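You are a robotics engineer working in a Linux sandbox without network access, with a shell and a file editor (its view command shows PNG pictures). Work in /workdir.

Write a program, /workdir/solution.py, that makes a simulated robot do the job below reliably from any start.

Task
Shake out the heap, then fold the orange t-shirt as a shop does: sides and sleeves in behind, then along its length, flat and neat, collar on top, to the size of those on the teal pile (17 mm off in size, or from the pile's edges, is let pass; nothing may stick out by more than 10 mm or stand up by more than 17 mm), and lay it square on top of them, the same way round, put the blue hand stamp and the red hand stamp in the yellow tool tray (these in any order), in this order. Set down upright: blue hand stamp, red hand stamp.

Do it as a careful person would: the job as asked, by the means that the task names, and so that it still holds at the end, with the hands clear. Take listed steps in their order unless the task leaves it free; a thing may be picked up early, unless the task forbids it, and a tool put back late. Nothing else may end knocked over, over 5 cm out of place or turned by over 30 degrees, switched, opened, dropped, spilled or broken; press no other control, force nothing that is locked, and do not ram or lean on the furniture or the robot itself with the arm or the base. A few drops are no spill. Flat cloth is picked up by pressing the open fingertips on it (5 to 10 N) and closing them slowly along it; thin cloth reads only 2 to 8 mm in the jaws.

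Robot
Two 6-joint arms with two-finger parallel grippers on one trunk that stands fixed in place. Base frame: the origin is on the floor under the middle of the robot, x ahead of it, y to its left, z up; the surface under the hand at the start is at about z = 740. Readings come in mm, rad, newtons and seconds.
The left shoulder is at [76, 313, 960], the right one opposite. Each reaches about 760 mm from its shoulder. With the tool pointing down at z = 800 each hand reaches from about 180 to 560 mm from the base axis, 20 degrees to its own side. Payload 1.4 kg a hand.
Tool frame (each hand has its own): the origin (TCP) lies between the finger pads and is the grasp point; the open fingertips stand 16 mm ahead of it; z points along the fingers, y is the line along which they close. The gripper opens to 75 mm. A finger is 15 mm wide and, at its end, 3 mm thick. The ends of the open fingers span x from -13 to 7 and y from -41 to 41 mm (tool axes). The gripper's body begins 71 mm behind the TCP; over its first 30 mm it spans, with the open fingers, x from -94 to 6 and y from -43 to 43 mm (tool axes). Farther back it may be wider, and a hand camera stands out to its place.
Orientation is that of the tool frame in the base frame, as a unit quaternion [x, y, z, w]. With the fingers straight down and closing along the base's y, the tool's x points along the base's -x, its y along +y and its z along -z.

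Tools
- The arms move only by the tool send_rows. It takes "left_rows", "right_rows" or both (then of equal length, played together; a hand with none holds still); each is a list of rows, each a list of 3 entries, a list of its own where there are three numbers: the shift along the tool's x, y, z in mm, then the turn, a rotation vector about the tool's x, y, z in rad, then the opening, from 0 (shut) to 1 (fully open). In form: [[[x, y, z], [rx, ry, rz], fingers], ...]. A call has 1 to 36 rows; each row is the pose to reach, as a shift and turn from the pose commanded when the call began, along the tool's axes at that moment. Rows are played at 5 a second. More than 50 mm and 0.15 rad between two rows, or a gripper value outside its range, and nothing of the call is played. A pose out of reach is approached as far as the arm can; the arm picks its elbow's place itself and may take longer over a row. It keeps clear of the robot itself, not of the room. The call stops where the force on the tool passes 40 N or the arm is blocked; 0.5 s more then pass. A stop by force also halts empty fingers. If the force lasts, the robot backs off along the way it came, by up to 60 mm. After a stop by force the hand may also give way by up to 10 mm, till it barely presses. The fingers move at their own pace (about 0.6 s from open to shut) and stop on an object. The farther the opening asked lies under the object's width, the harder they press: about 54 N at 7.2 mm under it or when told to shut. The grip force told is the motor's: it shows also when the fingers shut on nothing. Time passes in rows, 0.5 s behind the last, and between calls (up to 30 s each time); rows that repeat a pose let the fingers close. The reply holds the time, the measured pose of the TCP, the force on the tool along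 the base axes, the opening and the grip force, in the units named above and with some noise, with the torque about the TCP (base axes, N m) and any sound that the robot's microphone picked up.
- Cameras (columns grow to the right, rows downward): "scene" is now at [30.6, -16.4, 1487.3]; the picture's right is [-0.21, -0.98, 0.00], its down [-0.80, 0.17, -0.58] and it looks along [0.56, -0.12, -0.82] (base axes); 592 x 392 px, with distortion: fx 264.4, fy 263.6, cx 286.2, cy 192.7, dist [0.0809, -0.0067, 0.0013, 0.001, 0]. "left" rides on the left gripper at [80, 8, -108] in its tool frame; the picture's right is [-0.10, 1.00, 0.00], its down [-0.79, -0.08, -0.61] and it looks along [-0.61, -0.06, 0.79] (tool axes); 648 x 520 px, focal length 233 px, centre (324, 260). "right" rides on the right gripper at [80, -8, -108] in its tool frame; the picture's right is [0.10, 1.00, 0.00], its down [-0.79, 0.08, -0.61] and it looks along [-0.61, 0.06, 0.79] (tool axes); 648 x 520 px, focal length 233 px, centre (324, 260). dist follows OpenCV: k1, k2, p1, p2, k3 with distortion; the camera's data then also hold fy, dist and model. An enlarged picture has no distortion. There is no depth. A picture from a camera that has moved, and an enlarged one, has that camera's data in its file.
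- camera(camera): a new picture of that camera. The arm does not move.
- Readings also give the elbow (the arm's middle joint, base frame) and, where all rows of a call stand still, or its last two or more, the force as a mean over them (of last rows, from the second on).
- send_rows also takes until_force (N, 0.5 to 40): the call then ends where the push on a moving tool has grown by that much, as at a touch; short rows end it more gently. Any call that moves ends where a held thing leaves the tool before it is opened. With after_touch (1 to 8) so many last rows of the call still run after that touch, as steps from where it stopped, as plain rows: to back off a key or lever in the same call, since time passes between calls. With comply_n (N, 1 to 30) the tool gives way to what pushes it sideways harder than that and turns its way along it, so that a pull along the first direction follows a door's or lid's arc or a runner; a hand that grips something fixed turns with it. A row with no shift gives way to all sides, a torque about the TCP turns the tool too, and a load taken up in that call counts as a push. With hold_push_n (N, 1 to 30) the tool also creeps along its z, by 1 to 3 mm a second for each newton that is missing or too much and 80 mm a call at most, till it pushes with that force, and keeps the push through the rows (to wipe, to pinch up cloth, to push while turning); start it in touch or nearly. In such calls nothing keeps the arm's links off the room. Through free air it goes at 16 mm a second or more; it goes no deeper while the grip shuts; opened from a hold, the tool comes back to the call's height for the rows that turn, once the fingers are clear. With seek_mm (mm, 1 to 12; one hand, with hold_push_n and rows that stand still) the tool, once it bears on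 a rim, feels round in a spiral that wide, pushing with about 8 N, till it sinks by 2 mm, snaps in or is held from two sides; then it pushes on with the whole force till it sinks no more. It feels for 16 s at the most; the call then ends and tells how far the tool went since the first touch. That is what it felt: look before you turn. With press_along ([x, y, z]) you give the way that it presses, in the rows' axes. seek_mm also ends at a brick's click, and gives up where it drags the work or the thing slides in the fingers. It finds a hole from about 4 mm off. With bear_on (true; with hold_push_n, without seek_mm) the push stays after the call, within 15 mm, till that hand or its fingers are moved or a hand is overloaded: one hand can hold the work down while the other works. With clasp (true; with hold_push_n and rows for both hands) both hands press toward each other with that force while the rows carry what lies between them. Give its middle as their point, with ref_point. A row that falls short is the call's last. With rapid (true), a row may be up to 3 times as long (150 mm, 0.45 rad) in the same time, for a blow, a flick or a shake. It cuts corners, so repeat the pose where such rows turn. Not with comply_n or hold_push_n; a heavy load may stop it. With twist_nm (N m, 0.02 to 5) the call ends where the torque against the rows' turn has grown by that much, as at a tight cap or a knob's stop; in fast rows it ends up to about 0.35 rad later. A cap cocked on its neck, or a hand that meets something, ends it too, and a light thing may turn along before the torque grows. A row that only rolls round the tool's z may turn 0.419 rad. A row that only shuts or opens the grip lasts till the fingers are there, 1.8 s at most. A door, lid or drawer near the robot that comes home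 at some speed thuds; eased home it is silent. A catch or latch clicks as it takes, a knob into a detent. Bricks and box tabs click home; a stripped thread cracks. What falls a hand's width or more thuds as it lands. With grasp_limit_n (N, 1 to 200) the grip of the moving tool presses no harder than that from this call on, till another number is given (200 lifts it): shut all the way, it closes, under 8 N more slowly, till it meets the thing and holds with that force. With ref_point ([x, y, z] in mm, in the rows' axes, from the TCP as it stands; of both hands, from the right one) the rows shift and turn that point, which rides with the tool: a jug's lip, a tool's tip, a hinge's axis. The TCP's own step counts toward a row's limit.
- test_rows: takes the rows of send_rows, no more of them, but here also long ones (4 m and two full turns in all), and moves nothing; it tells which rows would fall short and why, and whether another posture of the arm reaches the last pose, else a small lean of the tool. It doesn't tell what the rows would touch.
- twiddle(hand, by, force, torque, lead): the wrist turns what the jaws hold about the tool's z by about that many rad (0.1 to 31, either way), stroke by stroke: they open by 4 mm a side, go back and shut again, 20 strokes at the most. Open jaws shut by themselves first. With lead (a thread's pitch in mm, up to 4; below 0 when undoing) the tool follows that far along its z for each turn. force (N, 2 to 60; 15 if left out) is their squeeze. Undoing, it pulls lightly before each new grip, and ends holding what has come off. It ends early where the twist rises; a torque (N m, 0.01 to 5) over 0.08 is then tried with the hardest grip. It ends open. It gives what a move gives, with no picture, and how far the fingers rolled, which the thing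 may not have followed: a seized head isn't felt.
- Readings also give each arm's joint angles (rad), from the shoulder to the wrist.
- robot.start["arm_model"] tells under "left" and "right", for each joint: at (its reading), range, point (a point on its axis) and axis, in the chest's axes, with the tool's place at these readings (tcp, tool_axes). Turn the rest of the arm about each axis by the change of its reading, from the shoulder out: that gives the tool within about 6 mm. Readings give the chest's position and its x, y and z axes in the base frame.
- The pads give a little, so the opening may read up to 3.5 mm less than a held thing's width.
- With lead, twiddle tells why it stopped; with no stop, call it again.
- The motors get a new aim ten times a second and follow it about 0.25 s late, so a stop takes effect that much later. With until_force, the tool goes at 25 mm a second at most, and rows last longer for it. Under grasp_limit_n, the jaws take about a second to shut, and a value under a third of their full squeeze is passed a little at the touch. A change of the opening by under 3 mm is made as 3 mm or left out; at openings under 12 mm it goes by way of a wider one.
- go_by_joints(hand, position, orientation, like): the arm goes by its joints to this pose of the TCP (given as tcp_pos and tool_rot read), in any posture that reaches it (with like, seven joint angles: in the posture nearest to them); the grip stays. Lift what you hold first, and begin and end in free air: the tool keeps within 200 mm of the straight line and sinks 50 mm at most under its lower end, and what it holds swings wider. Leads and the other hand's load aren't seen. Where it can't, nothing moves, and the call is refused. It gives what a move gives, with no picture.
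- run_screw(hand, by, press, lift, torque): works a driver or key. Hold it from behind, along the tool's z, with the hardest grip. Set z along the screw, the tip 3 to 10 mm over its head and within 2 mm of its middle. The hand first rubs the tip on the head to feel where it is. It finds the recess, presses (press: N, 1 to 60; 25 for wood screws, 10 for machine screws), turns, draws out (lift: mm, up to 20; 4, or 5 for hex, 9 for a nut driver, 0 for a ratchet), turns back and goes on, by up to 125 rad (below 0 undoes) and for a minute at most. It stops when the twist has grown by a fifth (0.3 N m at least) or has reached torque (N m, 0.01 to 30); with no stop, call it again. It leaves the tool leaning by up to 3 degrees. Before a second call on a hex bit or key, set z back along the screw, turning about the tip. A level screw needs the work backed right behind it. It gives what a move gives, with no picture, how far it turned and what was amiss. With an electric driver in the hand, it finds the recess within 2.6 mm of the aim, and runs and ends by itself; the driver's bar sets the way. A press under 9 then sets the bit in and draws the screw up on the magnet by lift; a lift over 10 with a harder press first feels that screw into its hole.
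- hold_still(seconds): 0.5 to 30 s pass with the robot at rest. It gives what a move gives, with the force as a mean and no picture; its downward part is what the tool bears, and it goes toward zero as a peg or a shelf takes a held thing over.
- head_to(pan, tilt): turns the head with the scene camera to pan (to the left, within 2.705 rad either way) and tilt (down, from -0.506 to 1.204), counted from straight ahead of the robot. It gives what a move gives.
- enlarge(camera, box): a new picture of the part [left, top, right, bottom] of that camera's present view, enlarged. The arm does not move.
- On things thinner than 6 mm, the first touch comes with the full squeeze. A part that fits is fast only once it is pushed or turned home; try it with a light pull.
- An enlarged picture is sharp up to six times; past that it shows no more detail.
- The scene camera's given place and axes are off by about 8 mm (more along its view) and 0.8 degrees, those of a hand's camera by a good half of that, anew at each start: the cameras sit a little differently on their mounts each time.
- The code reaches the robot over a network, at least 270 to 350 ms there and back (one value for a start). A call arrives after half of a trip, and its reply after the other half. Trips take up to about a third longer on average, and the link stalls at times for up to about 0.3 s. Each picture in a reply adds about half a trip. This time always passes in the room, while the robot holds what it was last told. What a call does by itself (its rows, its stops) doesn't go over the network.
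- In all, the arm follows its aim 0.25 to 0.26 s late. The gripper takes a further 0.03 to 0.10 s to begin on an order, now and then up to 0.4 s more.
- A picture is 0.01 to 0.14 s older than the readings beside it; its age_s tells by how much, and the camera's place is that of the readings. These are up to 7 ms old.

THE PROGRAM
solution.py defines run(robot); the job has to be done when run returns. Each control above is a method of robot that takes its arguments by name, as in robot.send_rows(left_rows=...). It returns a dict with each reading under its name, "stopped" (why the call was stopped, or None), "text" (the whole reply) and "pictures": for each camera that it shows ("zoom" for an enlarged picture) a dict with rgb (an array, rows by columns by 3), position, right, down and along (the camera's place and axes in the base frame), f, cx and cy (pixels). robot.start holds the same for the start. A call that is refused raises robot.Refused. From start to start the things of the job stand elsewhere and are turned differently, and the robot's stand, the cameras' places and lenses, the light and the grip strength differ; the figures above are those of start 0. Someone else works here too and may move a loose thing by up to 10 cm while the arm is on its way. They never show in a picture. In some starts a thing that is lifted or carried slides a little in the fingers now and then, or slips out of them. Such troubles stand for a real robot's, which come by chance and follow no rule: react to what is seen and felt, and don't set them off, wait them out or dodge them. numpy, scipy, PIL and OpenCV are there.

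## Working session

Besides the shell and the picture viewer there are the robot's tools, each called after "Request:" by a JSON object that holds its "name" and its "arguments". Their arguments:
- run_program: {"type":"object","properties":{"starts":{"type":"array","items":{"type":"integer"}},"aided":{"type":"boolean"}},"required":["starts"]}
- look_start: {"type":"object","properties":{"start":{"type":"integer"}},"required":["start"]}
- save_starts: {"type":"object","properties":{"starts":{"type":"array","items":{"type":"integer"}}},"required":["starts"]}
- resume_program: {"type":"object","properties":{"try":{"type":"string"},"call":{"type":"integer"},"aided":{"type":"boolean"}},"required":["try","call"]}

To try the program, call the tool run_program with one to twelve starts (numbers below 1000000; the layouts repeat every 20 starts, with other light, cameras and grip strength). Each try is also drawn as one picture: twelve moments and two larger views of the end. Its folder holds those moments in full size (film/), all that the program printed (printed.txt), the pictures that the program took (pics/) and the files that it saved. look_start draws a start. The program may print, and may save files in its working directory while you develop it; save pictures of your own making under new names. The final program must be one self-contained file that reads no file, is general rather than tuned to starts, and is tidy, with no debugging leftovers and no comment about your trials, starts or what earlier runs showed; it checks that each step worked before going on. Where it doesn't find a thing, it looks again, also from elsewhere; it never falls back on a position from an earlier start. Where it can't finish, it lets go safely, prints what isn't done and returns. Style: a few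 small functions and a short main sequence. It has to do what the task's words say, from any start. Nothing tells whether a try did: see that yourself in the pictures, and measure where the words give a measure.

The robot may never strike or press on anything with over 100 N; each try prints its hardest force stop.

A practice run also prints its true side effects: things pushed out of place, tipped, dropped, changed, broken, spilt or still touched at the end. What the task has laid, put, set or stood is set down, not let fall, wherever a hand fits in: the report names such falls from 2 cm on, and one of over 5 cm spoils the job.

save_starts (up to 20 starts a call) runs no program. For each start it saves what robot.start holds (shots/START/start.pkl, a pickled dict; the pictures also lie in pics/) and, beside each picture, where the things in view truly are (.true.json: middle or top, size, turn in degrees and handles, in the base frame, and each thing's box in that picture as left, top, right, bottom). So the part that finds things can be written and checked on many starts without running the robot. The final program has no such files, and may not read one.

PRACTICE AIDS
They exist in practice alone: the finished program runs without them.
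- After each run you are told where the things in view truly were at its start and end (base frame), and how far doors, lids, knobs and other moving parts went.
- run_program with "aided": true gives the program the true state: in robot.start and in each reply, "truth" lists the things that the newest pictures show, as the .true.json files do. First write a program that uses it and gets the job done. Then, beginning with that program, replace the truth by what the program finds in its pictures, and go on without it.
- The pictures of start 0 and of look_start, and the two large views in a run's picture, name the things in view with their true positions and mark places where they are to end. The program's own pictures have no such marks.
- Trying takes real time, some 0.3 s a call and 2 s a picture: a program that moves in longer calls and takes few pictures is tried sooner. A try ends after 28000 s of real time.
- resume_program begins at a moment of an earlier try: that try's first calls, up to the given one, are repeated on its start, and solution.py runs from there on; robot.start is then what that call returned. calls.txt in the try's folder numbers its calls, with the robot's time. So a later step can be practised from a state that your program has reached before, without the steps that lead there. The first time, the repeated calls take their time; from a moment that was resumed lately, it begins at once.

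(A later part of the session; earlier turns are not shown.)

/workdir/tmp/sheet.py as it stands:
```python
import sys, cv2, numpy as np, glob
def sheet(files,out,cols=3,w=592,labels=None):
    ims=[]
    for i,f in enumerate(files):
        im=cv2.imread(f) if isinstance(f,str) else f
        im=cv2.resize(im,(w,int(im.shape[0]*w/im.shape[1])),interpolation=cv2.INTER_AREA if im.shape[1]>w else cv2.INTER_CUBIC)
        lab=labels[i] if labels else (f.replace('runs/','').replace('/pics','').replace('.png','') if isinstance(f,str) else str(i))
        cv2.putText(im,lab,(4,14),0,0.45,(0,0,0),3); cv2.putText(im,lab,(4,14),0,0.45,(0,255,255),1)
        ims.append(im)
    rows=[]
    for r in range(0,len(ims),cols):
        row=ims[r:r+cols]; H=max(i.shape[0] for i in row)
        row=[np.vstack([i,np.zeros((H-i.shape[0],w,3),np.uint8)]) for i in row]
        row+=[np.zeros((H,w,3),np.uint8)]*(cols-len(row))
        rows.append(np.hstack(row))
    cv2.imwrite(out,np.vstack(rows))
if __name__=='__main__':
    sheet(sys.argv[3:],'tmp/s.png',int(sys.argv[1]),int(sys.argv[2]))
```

```bash
cd /workdir && sed -n '/^def experiment/,$p' exp/r4.py; cat tmp/rr.sh; ls runs | tail -8; grep -E "^      (hang|lay|drag|end|land|TOP|final|pat|pack|grip)" runs/060*/log.txt | cut -c1-330
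```

```text
def experiment(robot):
    rig, k = resumed(robot, FOLDER, KEY)
    pile = frame = k['pile']
    length, width, grip = lift_pack(rig, k['frame'], k['hem'])
    rig.move(holding_pack(frame, 140, 1030, step=35), holding_pack(frame, 225, 1000, step=35), REST); state(rig, pile, 'hang')
    rig.move(*[holding_pack(frame, grip + u, z, step=25) for u, z in ((115, 915), (75, 872), (45, 842), (18, 808))], REST)
    state(rig, pile, 'lay')
    u, v, turned = off_square(rig, pile, length, width)
    frame = frame.moved(-max(u, 0), -v)
    rig.move(holding_pack(frame, grip + 18, 803, rows=3), REST); state(rig, pile, 'drag')
    off_square(rig, pile, length, width)
    back = {hand: rig.aim[hand].turn.apply([0, 0, -1]) for hand in SIDE}
    rig.move({hand: Goal(rig.goal(hand) + (0, 0, 6), gap=32) for hand in SIDE}, REST)
    rig.move({**{hand: Goal(rig.goal(hand) + 55 * back[hand] * (1, 1, 0.3)) for hand in SIDE}, 'rows': 5},
             {hand: Goal(rig.goal(hand) + 90 * back[hand] + (0, 0, 60)) for hand in SIDE}, {hand: parked(hand) for hand in SIDE})
    state(rig, pile, 'end')
    side_view(rig, pile.at(115, 0), 815, 'side_final')
    check_on_pile(rig, pile)
#!/bin/bash
d=/workdir/runs/$1; date
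grep -E "^ +(hang|touch|lay|drag|end|final|TOP|land|pinched|L|pat|grip|pack) ?|Trace|Error|Mishap|stopped|short" $d/log.txt | sed 's/  */ /g; s/\. / /g; s/\.\]/]/g; s/\.,/,/g; s/(\[ */[/g; s/\])/]/g' | cut -c1-${2:-300}
cd /workdir; python3 tmp/sheet.py 4 400 $(ls $d/*.png | grep -E "${3:-hang|touch|lay|drag|end|final}")
056_start72
056_start75
056_start77
056_start79
057_start72
058_start72
059_start72
060_start72
      pack [554.4 -45.2] 3.22 length 228.98 [[  7.  -9.   3.  12.  20.  20.  17.   9.  10.  14.  12.]
      hang hands [(([223., -70.]), 1001), (([224.,  68.]), 990)] rect [(([313., 114.]), 885), (([117.,  37.]), 799), (([183., -86.]), 922), (([269., -74.]), 966)] centre [243.  17.] 917.00 neck [175.  -9.] 980.00 top 1030.00
      lay hands [(([ 93., -67.]), 813), (([94., 65.]), 818)] rect [(([219., 118.]), 819), (([52., 89.]), 805), (([ 62., -80.]), 803), (([244., -55.]), 785)] centre [165.  17.] 808.00 neck [47. -6.] 792.00 top 855.00
      land: 25.94 10.66 turned 0.04 side [-81. -81. -82. -82. -82. -82. -80. -80. -80. -78. -76.] fold [242. 250. 255. 259. 260. 260. 258. 258. 255. 250. 245.] [(([ 92.8, -66.8]), 813), (([94.3, 65.1]), 818)]
      drag hands [(([ 64., -78.]), 806), (([66., 53.]), 815)] rect [(([187., 106.]), 825), (([25., 76.]), 801), (([ 34., -89.]), 796), (([241., -36.]), 800)] centre [138.   7.] 809.00 neck [ 21. -19.] 794.00 top 860.00
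      land: 3.38 9.70 turned 0.27 side [-88. -87. -86. -85. -83. -82. -80. -78. -75. -74. -70.] fold [224. 232. 243. 246. 245. 244. 239. 231. 220. 213. 208.] [(([ 64.2, -78.2]), 806), (([66.1, 52.5]), 815)]
      end hands [(([ 130., -213.]), 962), (([115., 722.]), 966)] rect [(([200., 109.]), 834), (([20., 79.]), 805), (([ 36., -91.]), 799), (([243., -32.]), 798)] centre [139.  11.] 809.00 neck [ 18. -15.] 792.00 top 853.00
      TOP side_final 853.00
      final [ 11.5 -87.7] [245.4 105. ] [[ 29.  26.  18.  22.  23.  24.  24.  19.  11.  14.  18.]
```

```bash
cd /workdir && for r in 058 059; do echo == $r; grep -E "^ +(hang|touch|lay|drag|end|final|TOP|land|pinched|L|pat|grip|pack) ?|Trace|Error|Mishap|stopped|short" runs/${r}_start72/log.txt | sed 's/  */ /g; s/\. / /g; s/\.\]/]/g; s/\.,/,/g; s/(\[ */[/g; s/\])/]/g' | cut -c1-280; done; sed -n '/^def experiment/,$p' exp/r2.py; sed -n '/^def lift_pack/,/^def exp/p' exp/r4.py
```

```text
== 058
 pack [554.4 -46.3] 3.21 length 229.08 [[ 6 -8 21 12 20 20 17 8 21 39 21]
 grip 68.78 hem at [46.8 0.7]
 pinched left miss [ 6.6 -3.9] z 751.79 gap 7.40 offset [ 3 -4.5 -0.8] view 0.80 knack 0
 pinched right miss [-1.9 -2.2] z 755.23 gap 9.50 offset [-13.5 9.6 2.1] view 0.66 knack 0
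 L 160.30 229.08 68.78
 lay hands [([101, -61], 817), ([94, 58], 830)] rect [([239, 101], 804), ([39, 64], 830), ([61, -81], 823), ([250, -76], 799)] centre [148 7] 813.00 neck [ 52 -19] 792.00 top 853.00
 land: 18.59 4.37 turned 0.06 side [-88 -88 -88 -88 -88 -86 -86 -84 -83 -81 -81] fold [248 247 249 247 248 248 248 248 246 246 244] [([100.6, -61 ], 817), ([94.1, 57.5], 830)]
 lay hands [([100, -62], 820), ([96, 57], 835)] rect [([242, 97], 806), ([41, 64], 834), ([60, -81], 825), ([247, -81], 800)] centre [149 4] 815.00 neck [ 54 -19] 792.00 top 856.00
 land: 17.53 -1.66 turned 0.06 side [-93 -94 -94 -92 -92 -92 -90 -89 -87 -87 -85] fold [248 247 247 247 247 247 246 246 246 246 244] [([100.3, -62.3], 820), ([96.2, 56.7], 835)]
 drag hands [([84, -64], 817), ([83, 57], 826)] rect [([28, 65], 827), ([44, -82], 823), ([234, -86], 810), ([231, 92], 807)] centre [135 3] 812.00 neck [ 38 -21] 792.00 top 851.00
 land: 4.63 -0.16 turned 0.04 side [-94 -94 -94 -92 -92 -91 -90 -90 -90 -90 -88] fold [233 234 234 234 233 235 234 234 234 232 230] [([84.5, -63.9], 817), ([82.7, 56.9], 826)]
 drag hands [([73, -64], 817), ([74, 57], 825)] rect [([19, 65], 825), ([32, -83], 823), ([221, -89], 811), ([223, 90], 806)] centre [124 1] 811.00 neck [ 26 -19] 792.00 top 851.00
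 land: -6.23 -1.66 turned 0.01 side [-94 -94 -92 -92 -92 -92 -92 -92 -92 -90 -90] fold [221 222 223 223 223 223 224 224 223 222 221] [([72.7, -63.8], 817), ([73.5, 56.8], 825)]
[22|71] send_rows real 12s t=289.1 ["right hand out of reach, approached as far as the arm can: row 1 (row 1: the arm can't take that pose from this posture; short by 0.0 mm and 0.052 rad)"]
 end hands [([127, -214], 960), ([117, 746], 970)] rect [([18, 116], 798), ([20, -83], 810), ([215, -86], 803), ([226, 91], 807)] centre [123 12] 805.00 neck [12 16] 792.00 top 830.00
 TOP side_final 830.00
 final [ 8.3 -82.1] [225.5 119.8] [[ 14 11 12 12 8 14 18 21 22 20 17]
 pat 200 -70 z 798.38 top 828.00
 pat 200 0 z 795.58 top 828.00
 pat 200 70 z 798.37 top 828.00
 pat 140 60 z 797.48 top 827.00
 pat 140 0 z 798.09 top 826.00
 pat 140 -60 z 798.40 top 825.00
 end hands [([127, -216], 963), ([116, 744], 969)] rect [([20, 115], 800), ([22, -85], 808), ([221, -84], 813), ([229, 90], 805)] centre [125 11] 802.00 neck [12 13] 792.00 top 825.00
 TOP side_final 825.00
== 059
 pack [554.4 -46.3] 3.21 length 229.08 [[ 6 -8 21 12 20 20 17 8 21 39 21]
 pinched left miss [ 6.7 -3.9] z 751.56 gap 6.80 offset [ 3 -4.5 -0.6] view 0.80 knack 0
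 pinched right miss [-0.9 -1.8] z 756.16 gap 9.50 offset [-13.5 9.6 1.9] view 0.66 knack 0
 hang hands [([226, -55], 1002), ([225, 61], 998)] rect [([317, 106], 923), ([164, 60], 994), ([200, -74], 1028), ([317, -69], 890)] centre [263 10] 968.00 neck [180 -14] 1004.00 top 1057.00
 lay hands [([93, -61], 817), ([88, 56], 824)] rect [([233, 98], 811), ([28, 55], 822), ([49, -83], 824), ([246, -80], 805)] centre [142 4] 811.00 neck [ 44 -22] 792.00 top 844.00
 land: 13.03 -0.16 turned 0.10 side [-96 -94 -94 -92 -92 -91 -90 -89 -87 -87 -85] fold [243 243 243 243 242 242 242 240 238 238 235] [([92.8, -61.3], 817), ([88.2, 56.3], 824)]
 drag hands [([77, -62], 812), ([76, 57], 823)] rect [([221, 94], 811), ([15, 57], 821), ([33, -83], 820), ([230, -84], 812)] centre [128 3] 810.00 neck [ 28 -19] 792.00 top 843.00
 land: -2.37 1.37 turned 0.05 side [-93 -91 -91 -91 -89 -89 -89 -87 -87 -87 -87] fold [227 226 228 228 227 227 227 227 225 223 221] [([76.8, -61.7], 812), ([76.2, 57 ], 823)]
 drag hands [([72, -64], 813), ([75, 66], 819)] rect [([224, 95], 806), ([16, 66], 802), ([29, -90], 808), ([231, -83], 812)] centre [128 4] 807.00 neck [ 27 -19] 792.00 top 834.00
 end hands [([129, -211], 962), ([117, 724], 963)] rect [([228, 95], 800), ([16, 83], 798), ([26, -92], 801), ([229, -83], 814)] centre [128 7] 805.00 neck [ 22 -11] 792.00 top 830.00
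 TOP side_final 830.00
 final [ 9 -86.6] [229.9 98.1] [[ 15 12 9 21 25 31 33 31 22 22 21]
def experiment(robot):
    rig, k = resumed(robot, FOLDER, KEY)
    pile = frame = k['pile']
    length, width, grip = lift_pack(rig, k['frame'], k['hem'])
    L = length - grip
    note('L', L, length, grip)
    rig.move(holding_pack(frame, 140, 1030, step=35))
    for attempt in range(2):
        rig.move(holding_pack(frame, 225, 1000, step=35), *[holding_pack(frame, grip + u, z, step=25) for u, z in ((115, 915), (75, 872), (45, 842), (22, 816))], REST)
        state(rig, pile, 'lay')
        u, v, turned = off_square(rig, pile, length, width)
        if attempt == 0:
            rig.move(holding_pack(frame, grip + 30, 880, step=25), holding_pack(frame, grip + 50, 990, step=30))
            frame = frame.moved(0, -v, -0.5 * turned, 160)
    for du in (10, 0):
        rig.move(holding_pack(frame, grip + du, 814, rows=2), REST); state(rig, pile, 'drag')
        off_square(rig, pile, length, width)
    smooth_and_leave(rig, {hand: -24 * side * pile.axes[1] for hand, side in SIDE.items()})
    state(rig, pile, 'end')
    side_view(rig, pile.at(115, 0), 815, 'side_final')
    check_on_pile(rig, pile)
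    for u, v in ((200, -70), (200, 0), (200, 70), (140, 60), (140, 0), (140, -60)): pat(rig, pile, 'left', u, v)
    park(rig)
    state(rig, pile, 'end')
    side_view(rig, pile.at(115, 0), 815, 'side_final')
def lift_pack(rig, frame, hem):
    rig.move({h: parked(h) for h in SIDE})
    view = look(rig, heights=AT_PACK.heights)
    frame, length, width = measure_pack(view, frame)
    grip = np.clip(frame.local(hem)[0] + 22, 55, 105)
    left, right = np.median(frame.span(view.edge, 1, grip + vec(-10, 0, 10)), 0)
    frame = frame.moved(0, (left + right) / 2); half = (right - left) / 2 - 34
    def jaws(gap, roll, above=0.0, press=0, **pace):
        HALF[0] = half + gap / 2 * np.cos(roll)
        leg = holding_pack(frame, grip, TABLE + 2 + gap / 2 * np.sin(roll) + above, roll)
        return {**{h: Goal(g.place + (press and pressing(h, g.place, g.turn, press)), g.turn, gap) for h, g in leg.items()}, **pace}
    for h in SIDE: rig.offset[h][2] = 0
    rig.move(jaws(48, 0.4, 120), jaws(48, 0.4, 45), jaws(48, 0.4, 12, step=20), jaws(48, 0.4, 0, 5, step=5), REST)
    for h in SIDE: rig.offset[h][2] = np.clip(rig.reading(h)[0][2] - jaws(48, 0.4)[h].place[2], -14, 14)
    zoom(rig, 'hang0', frame.at(100, 0), 130, 760); note('pinched', [frame.local(rig.place(h)[:2]) for h in SIDE], half, rig.offset)
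    rig.move(*[jaws(48 - 40 * s, 0.4 + 0.45 * s, 0, 4) for s in np.arange(1, 7) / 6], {h: Goal(gap=0) for h in SIDE}, REST)
    note('pinched', [(frame.local(rig.place(h)[:2]), rig.gap(h), rig.place(h)[2]) for h in SIDE])
    zoom(rig, 'hang0', frame.at(100, 0), 130, 760)
    HALF[0] = half + 6
    rig.move(*[holding_pack(frame, u, z) for u, z in ((grip + 4, 790), (grip + 30, 850), (150, 915), (150, 1030))])
    check_hold(rig)
    return length, width, grip
def experiment(robot):
```

```bash
cd /workdir && grep -n -A8 "^def pat" exp/r2.py; python3 tmp/sheet.py 3 500 $(ls runs/059_start72/*end.png runs/059_start72/*side_final.png runs/059_start72/*_final.png runs/058_start72/*end.png runs/058_start72/*side_final.png| uniq | head -8)
```

```text
19:def pat(rig, pile, hand, u, v):
20-    spot = pile.at(u, v, 800)
21-    turn = reachable(hand, spot, down(0.0))
22-    rig.move({hand: Goal(spot + (0, 0, 90), turn, 10)}, {hand: Goal(spot + (0, 0, 35))}, {hand: Goal(spot + pressing(hand, spot, turn, 8)), 'step': 10}, REST)
23-    z = rig.place(hand)[2]
24-    rig.move({hand: Goal(spot + (0, 0, 90)), 'rows': 3}, REST)
25-    zoom(rig, 'x', pile.at(115, 0), 190, 830); note('pat', u, v, 'z', z, 'top', truth()['top_z'])
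26-def experiment(robot):
27-    rig, k = resumed(robot, FOLDER, KEY)
```

View /workdir/tmp/s.png

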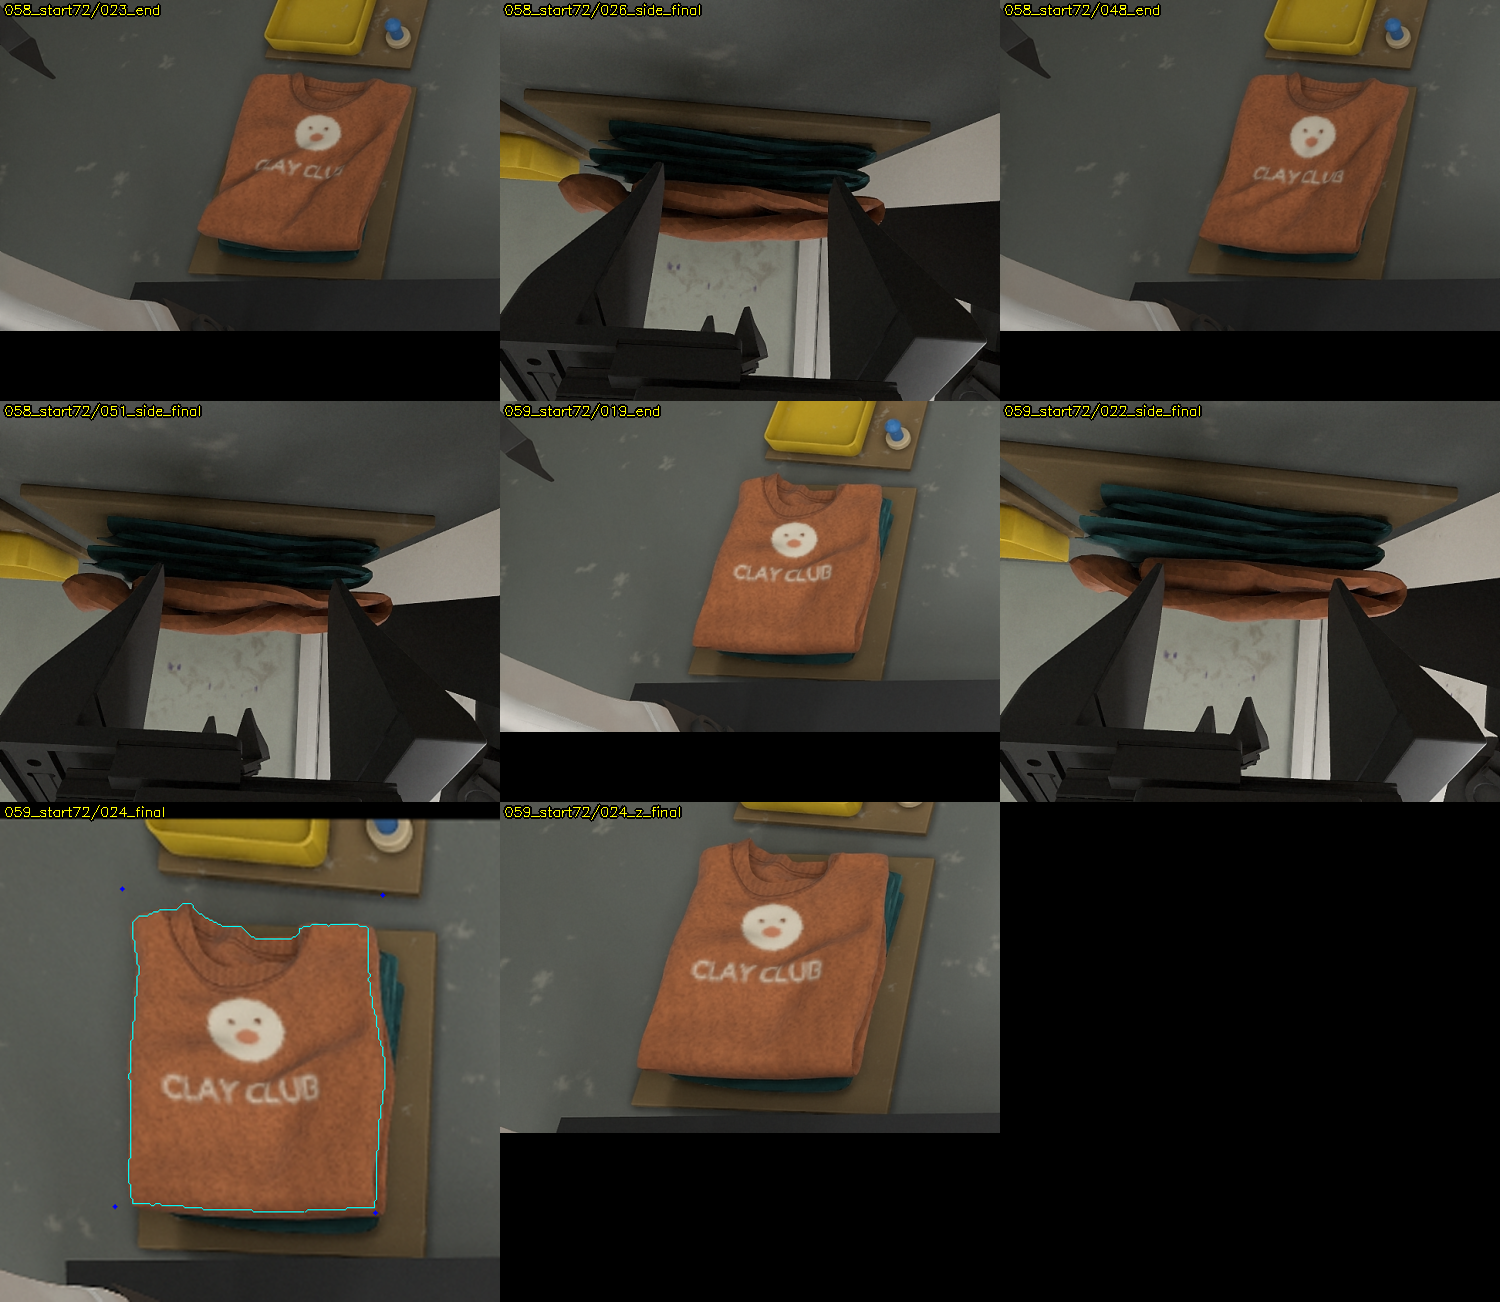

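```bash
cd /workdir && for d in runs/05[56]_start*; do grep -A2 -E "^      strip" $d/log.txt | sed 's/  */ /g; s/\. / /g; s/\.\]/]/g' | sed "1s|^|$d|" | cut -c1-120; grep -E "^      (corner|sleeve|raised|grip |pack|VARIANT)" $d/log.txt | sed 's/  */ /g' | cut -c1-48 | tr '\n' '|' | cut -c1-420; echo; done | grep -v "^$" | head -90
```

```text
runs/055_start40 strip [252.6 -55.7] 0.07 
 [[-89 -92 -93 -94 -93 -93 -92 -94 -95 -96 -96 -96 -97 -97 -95 -91 -84 -79]
 [ 92 90 93 94 92 93 93 94 96 96 96 97 95 94 94 94 91 89]]
 VARIANT {'cuff': 38, 'pat': 1} 0| sleeve left [154.2 203.2]| sleeve right [ 185.1 -153.6]| raised hem 267.65 drift -15.26| pack [551.8 -39. ] 3.25 length 212.37 [[ 1. -5.| pack [551.6 -37.1] 3.24 length 210.30 [[ 4. -5.|
 VARIANT {'cuff': 0, 'pat': 1} 1|
runs/055_start43 strip [ 264.3 -101.6] 0.20 
 [[-88 -88 -90 -90 -91 -91 -90 -92 -94 -95 -95 -94 -93 -89 -89 -84 -75 -64]
 [ 89 90 90 90 90 91 91 91 92 93 93 92 92 92 91 90 88 84]]
 VARIANT {'cuff': 0, 'pat': 1} 3| sleeve left [ 93.5 182.1]| sleeve right [ 144.2 -219. ]| raised hem 283.57 drift -3.87| pack [574.6 -31.1] 3.46 length 214.62 [[ 32. 2.| pack [576.4 -43.2] 3.42 length 213.48 [[ 7. -3.|
runs/055_start44 strip [ 241.8 -189.9] 0.33 
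 [[ -93 -95 -95 -96 -98 -100 -100 -101 -102 -103 -101 -99 -95 -91 -87 -81 -76 -72]
 [ 99 100 98 98 96 95 94 94 96 97 97 97 97 95 92 91 89 85]]
 VARIANT {'cuff': 0, 'pat': 0} 4| sleeve left [117.6 203.2]| sleeve right [ 114.1 -172.2]|
 VARIANT {'cuff': 0, 'pat': 0} 5|
runs/055_start47 strip [240.2 -68.3] 0.08 
 [[-89 -89 -89 -88 -87 -87 -87 -85 -86 -86 -84 -83 -83 -82 -82 -79 -73 -67]
 [ 92 90 90 87 87 85 85 83 85 85 85 84 86 84 83 81 78 76]]
 VARIANT {'cuff': 38, 'pat': 0} 7| sleeve left [125.2 181.7]| sleeve right [ 158.6 -174.9]| raised hem 278.91 drift -3.12| pack [556.8 -41.7] 3.24 length 218.66 [[ 9. 0. | pack [555. -41.1] 3.23 length 215.99 [[ 7. -1. |
 VARIANT {'cuff': 38, 'pat': 1} 9|
runs/055_start50 strip [261.1 -76.4] 0.13 
 [[ -93 -96 -98 -99 -101 -101 -102 -103 -104 -105 -101 -96 -93 -88 -85 -80 -75 -68]
 [ 103 103 102 101 99 98 97 98 98 98 99 97 96 96 95 94 93 91]]
 VARIANT {'cuff': 38, 'pat': 1} 10| sleeve left [152.2 211.1]| sleeve right [ 155.4 -144.5]| raised hem 285.86 drift -4.06|
runs/055_start52 strip [227.8 -60.9] 0.08 
 [[ -92 -95 -97 -97 -99 -100 -100 -99 -100 -99 -99 -101 -99 -95 -90 -83 -78 -71]
 [ 95 98 98 99 98 97 97 99 99 99 98 98 97 97 97 97 92 86]]
 VARIANT {'cuff': 0, 'pat': 1} 12| sleeve left [128.1 223.3]| sleeve right [ 139.6 -212.4]| raised hem 261.90 drift -1.74| pack [528. -43.1] 3.17 length 216.09 [[ 9. 7. -|
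runs/055_start53 strip [230 -87.4] 0.16 
 [[-102 -100 -96 -94 -90 -89 -91 -93 -95 -96 -96 -97 -99 -98 -95 -91 -86 -82]
 [ 91 93 91 89 93 95 95 95 98 100 98 96 96 94 94 89 83 76]]
 VARIANT {'cuff': 38, 'pat': 0} 13| sleeve left [162.7 180.2]| sleeve right [ 167.9 -160.3]| raised hem 283.53 drift 1.45| pack [533.7 -42.7] 3.27 length 210.20 [[ 5. 14.| pack [528. -45.3] 3.23 length 203.50 [[ 8. 11. |
runs/055_start55 strip [ 258.2 -145.2] 0.29 
 [[ -89 -92 -94 -98 -100 -102 -102 -103 -103 -103 -99 -97 -95 -90 -87 -84 -81 -77]
 [ 97 99 99 99 98 97 97 95 95 96 97 97 98 96 91 89 88 84]]
 VARIANT {'cuff': 0, 'pat': 0} 15| sleeve left [ 84.8 172.2]| sleeve right [ 148.3 -196.7]| raised hem 262.10 drift -19.59| pack [545.5 -77. ] 3.47 length 215.51 [[ 4. 3. |
runs/055_start59 strip [246.8 -83.6] 0.22 
 [[ -85 -92 -98 -101 -99 -98 -94 -93 -97 -98 -97 -93 -93 -90 -92 -88 -82 -81]
 [ 106 109 102 92 90 94 94 95 96 96 95 95 94 92 88 83 74 68]]
 VARIANT {'cuff': 38, 'pat': 0} 19| sleeve left [177.6 171.5]| sleeve right [ 187.8 -186.9]| raised hem 281.81 drift -6.90| pack [548.7 -29.8] 3.28 length 213.77 [[ 23. 14| pack [551.7 -75.2] 2.93 length 227.04 [[ 42. 36| pack [ 542.2 -109.4] 2.62 length 235.75 [[ 47. |
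runs/056_start60 strip [235.4 -67 ] 0.11 
 [[-92 -91 -92 -92 -90 -90 -88 -88 -87 -87 -87 -87 -87 -86 -85 -85 -84 -83]
 [ 95 95 93 92 90 88 87 88 86 87 88 87 87 88 87 88 86 87]]
 VARIANT {'end': -12} 0| sleeve left [116.4 238.2]| corner left [379.2 124.9] 428.95| sleeve right [ 107.4 -230.3]| corner right [333.2 -90.4] 429.94| raised hem 267.85 drift -18.73| pack [545.8 -60.6] 3.14 length 225.74 [[ 8. 2. | grip 64.62 hem at [42.6 -3.2]|
 VARIANT {'end': 0} 1|
runs/056_start62 strip [250.3 -54.4] 0.10 
 [[-99 -98 -97 -97 -95 -92 -91 -89 -89 -87 -91 -91 -95 -95 -96 -98 -99 -99]
 [ 96 96 95 96 94 93 93 92 93 93 94 93 93 92 91 91 90 90]]
 VARIANT {'end': 0} 2| sleeve left [101.4 234.2]| corner left [355.8 87.5] 439.77| sleeve right [ 118.1 -228.7]| corner right [ 426.9 -105.3] 437.53| raised hem 262.98 drift 0.21| pack [579.6 -20.9] 3.21 length 236.00 [[ -2. -8| grip 90.06 hem at [68.1 1.3]|
runs/056_start63 strip [251.3 -86.4] 0.16 
 [[-98 -98 -98 -97 -95 -95 -92 -91 -92 -91 -91 -91 -91 -91 -91 -90 -90 -90]
 [ 98 99 97 96 94 92 92 93 93 92 92 91 90 90 89 89 88 89]]
 VARIANT {'end': -12} 3| sleeve left [107.9 230.4]| corner left [353.1 86.8] 437.88| sleeve right [ 121.5 -221.8]| corner right [428.7 -93.4] 436.99| raised hem 271.16 drift -10.23| pack [563.1 -46.9] 3.26 length 229.33 [[ 10. 6.| grip 65.12 hem at [43.1 0.8]|
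 VARIANT {'end': -12} 4|
 VARIANT {'end': -12} 5| sleeve left [ 99.7 179.7]| corner left [381.8 155.1] 424.40| sleeve right [ 116.2 -233.4]| corner right [ 406.8 -121.6] 420.58|
runs/056_start66 strip [236.5 -29.8] -0.02 
 [[-86 -89 -90 -91 -90 -90 -89 -89 -88 -88 -90 -90 -90 -91 -92 -92 -90 -90]
 [ 90 92 91 90 90 88 88 87 88 88 86 88 91 92 92 93 95 95]]
 VARIANT {'end': 0} 6| sleeve left [ 99.3 199.5]| corner left [366.2 151.2] 408.80| sleeve right [ 107.5 -226.8]| corner right [ 376.2 -114.4] 417.74|
runs/056_start69 strip [217.7 -80.8] 0.13 
 [[-109 -108 -105 -99 -102 -104 -103 -105 -104 -102 -101 -99 -98 -98 -99 -96 -95 -95]
 [ 108 109 106 105 102 101 99 99 99 98 100 99 99 99 99 98 96 94]]
 VARIANT {'end': -12} 9| sleeve left [120.7 210.1]| corner left [384. 142.4] 427.07| sleeve right [ 69.1 -183.6]| corner right [ 394.7 -137.4] 422.28| raised hem 257.18 drift -12.93| pack [517. -54.6] 3.26 length 229.62 [[ 13. 9. | grip 64.81 hem at [42.8 -0.3]|
runs/056_start72 strip [243.2 -75.7] 0.14 
 [[-96 -96 -94 -94 -92 -93 -92 -90 -89 -88 -88 -87 -87 -87 -88 -87 -88 -89]
 [ 98 97 96 95 93 90 89 89 89 88 88 89 87 88 87 87 88 88]]
 VARIANT {'end': -12} 12| sleeve left [113.5 211.5]| corner left [379. 135.3] 437.60| sleeve right [ 123. -219.8]| corner right [424. -89.9] 439.71| raised hem 265.81 drift -11.95| pack [554.4 -45.4] 3.22 length 229.32 [[ 6. -9.| grip 68.90 hem at [46.9 1.3]|
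 VARIANT {'end': 0} 15| sleeve left [126.6 208.5]| corner left [377. 147.8] 432.60| sleeve right [ 86. -195.1]| corner right [ 369.6 -164.7] 445.34|
runs/056_start77 strip [257.2 -81.6] 0.16 
 [[-97 -99 -99 -98 -99 -99 -98 -99 -99 -98 -98 -98 -97 -97 -96 -93 -92 -92]
 [102 100 100 101 100 98 96 96 97 97 97 98 98 99 98 98 97 98]]
 VARIANT {'end': 0} 17| sleeve left [ 99.1 223.1]| corner left [396.2 102.7] 430.97| sleeve right [ 110.3 -229.3]| corner right [ 396.3 -146.3] 425.79| raised hem 281.25 drift -25.28| pack [586.7 -51.9] 3.32 length 230.26 [[ 15. 8.| grip 71.86 hem at [49.9 0.7]|
 VARIANT {'end': 0} 19|
```

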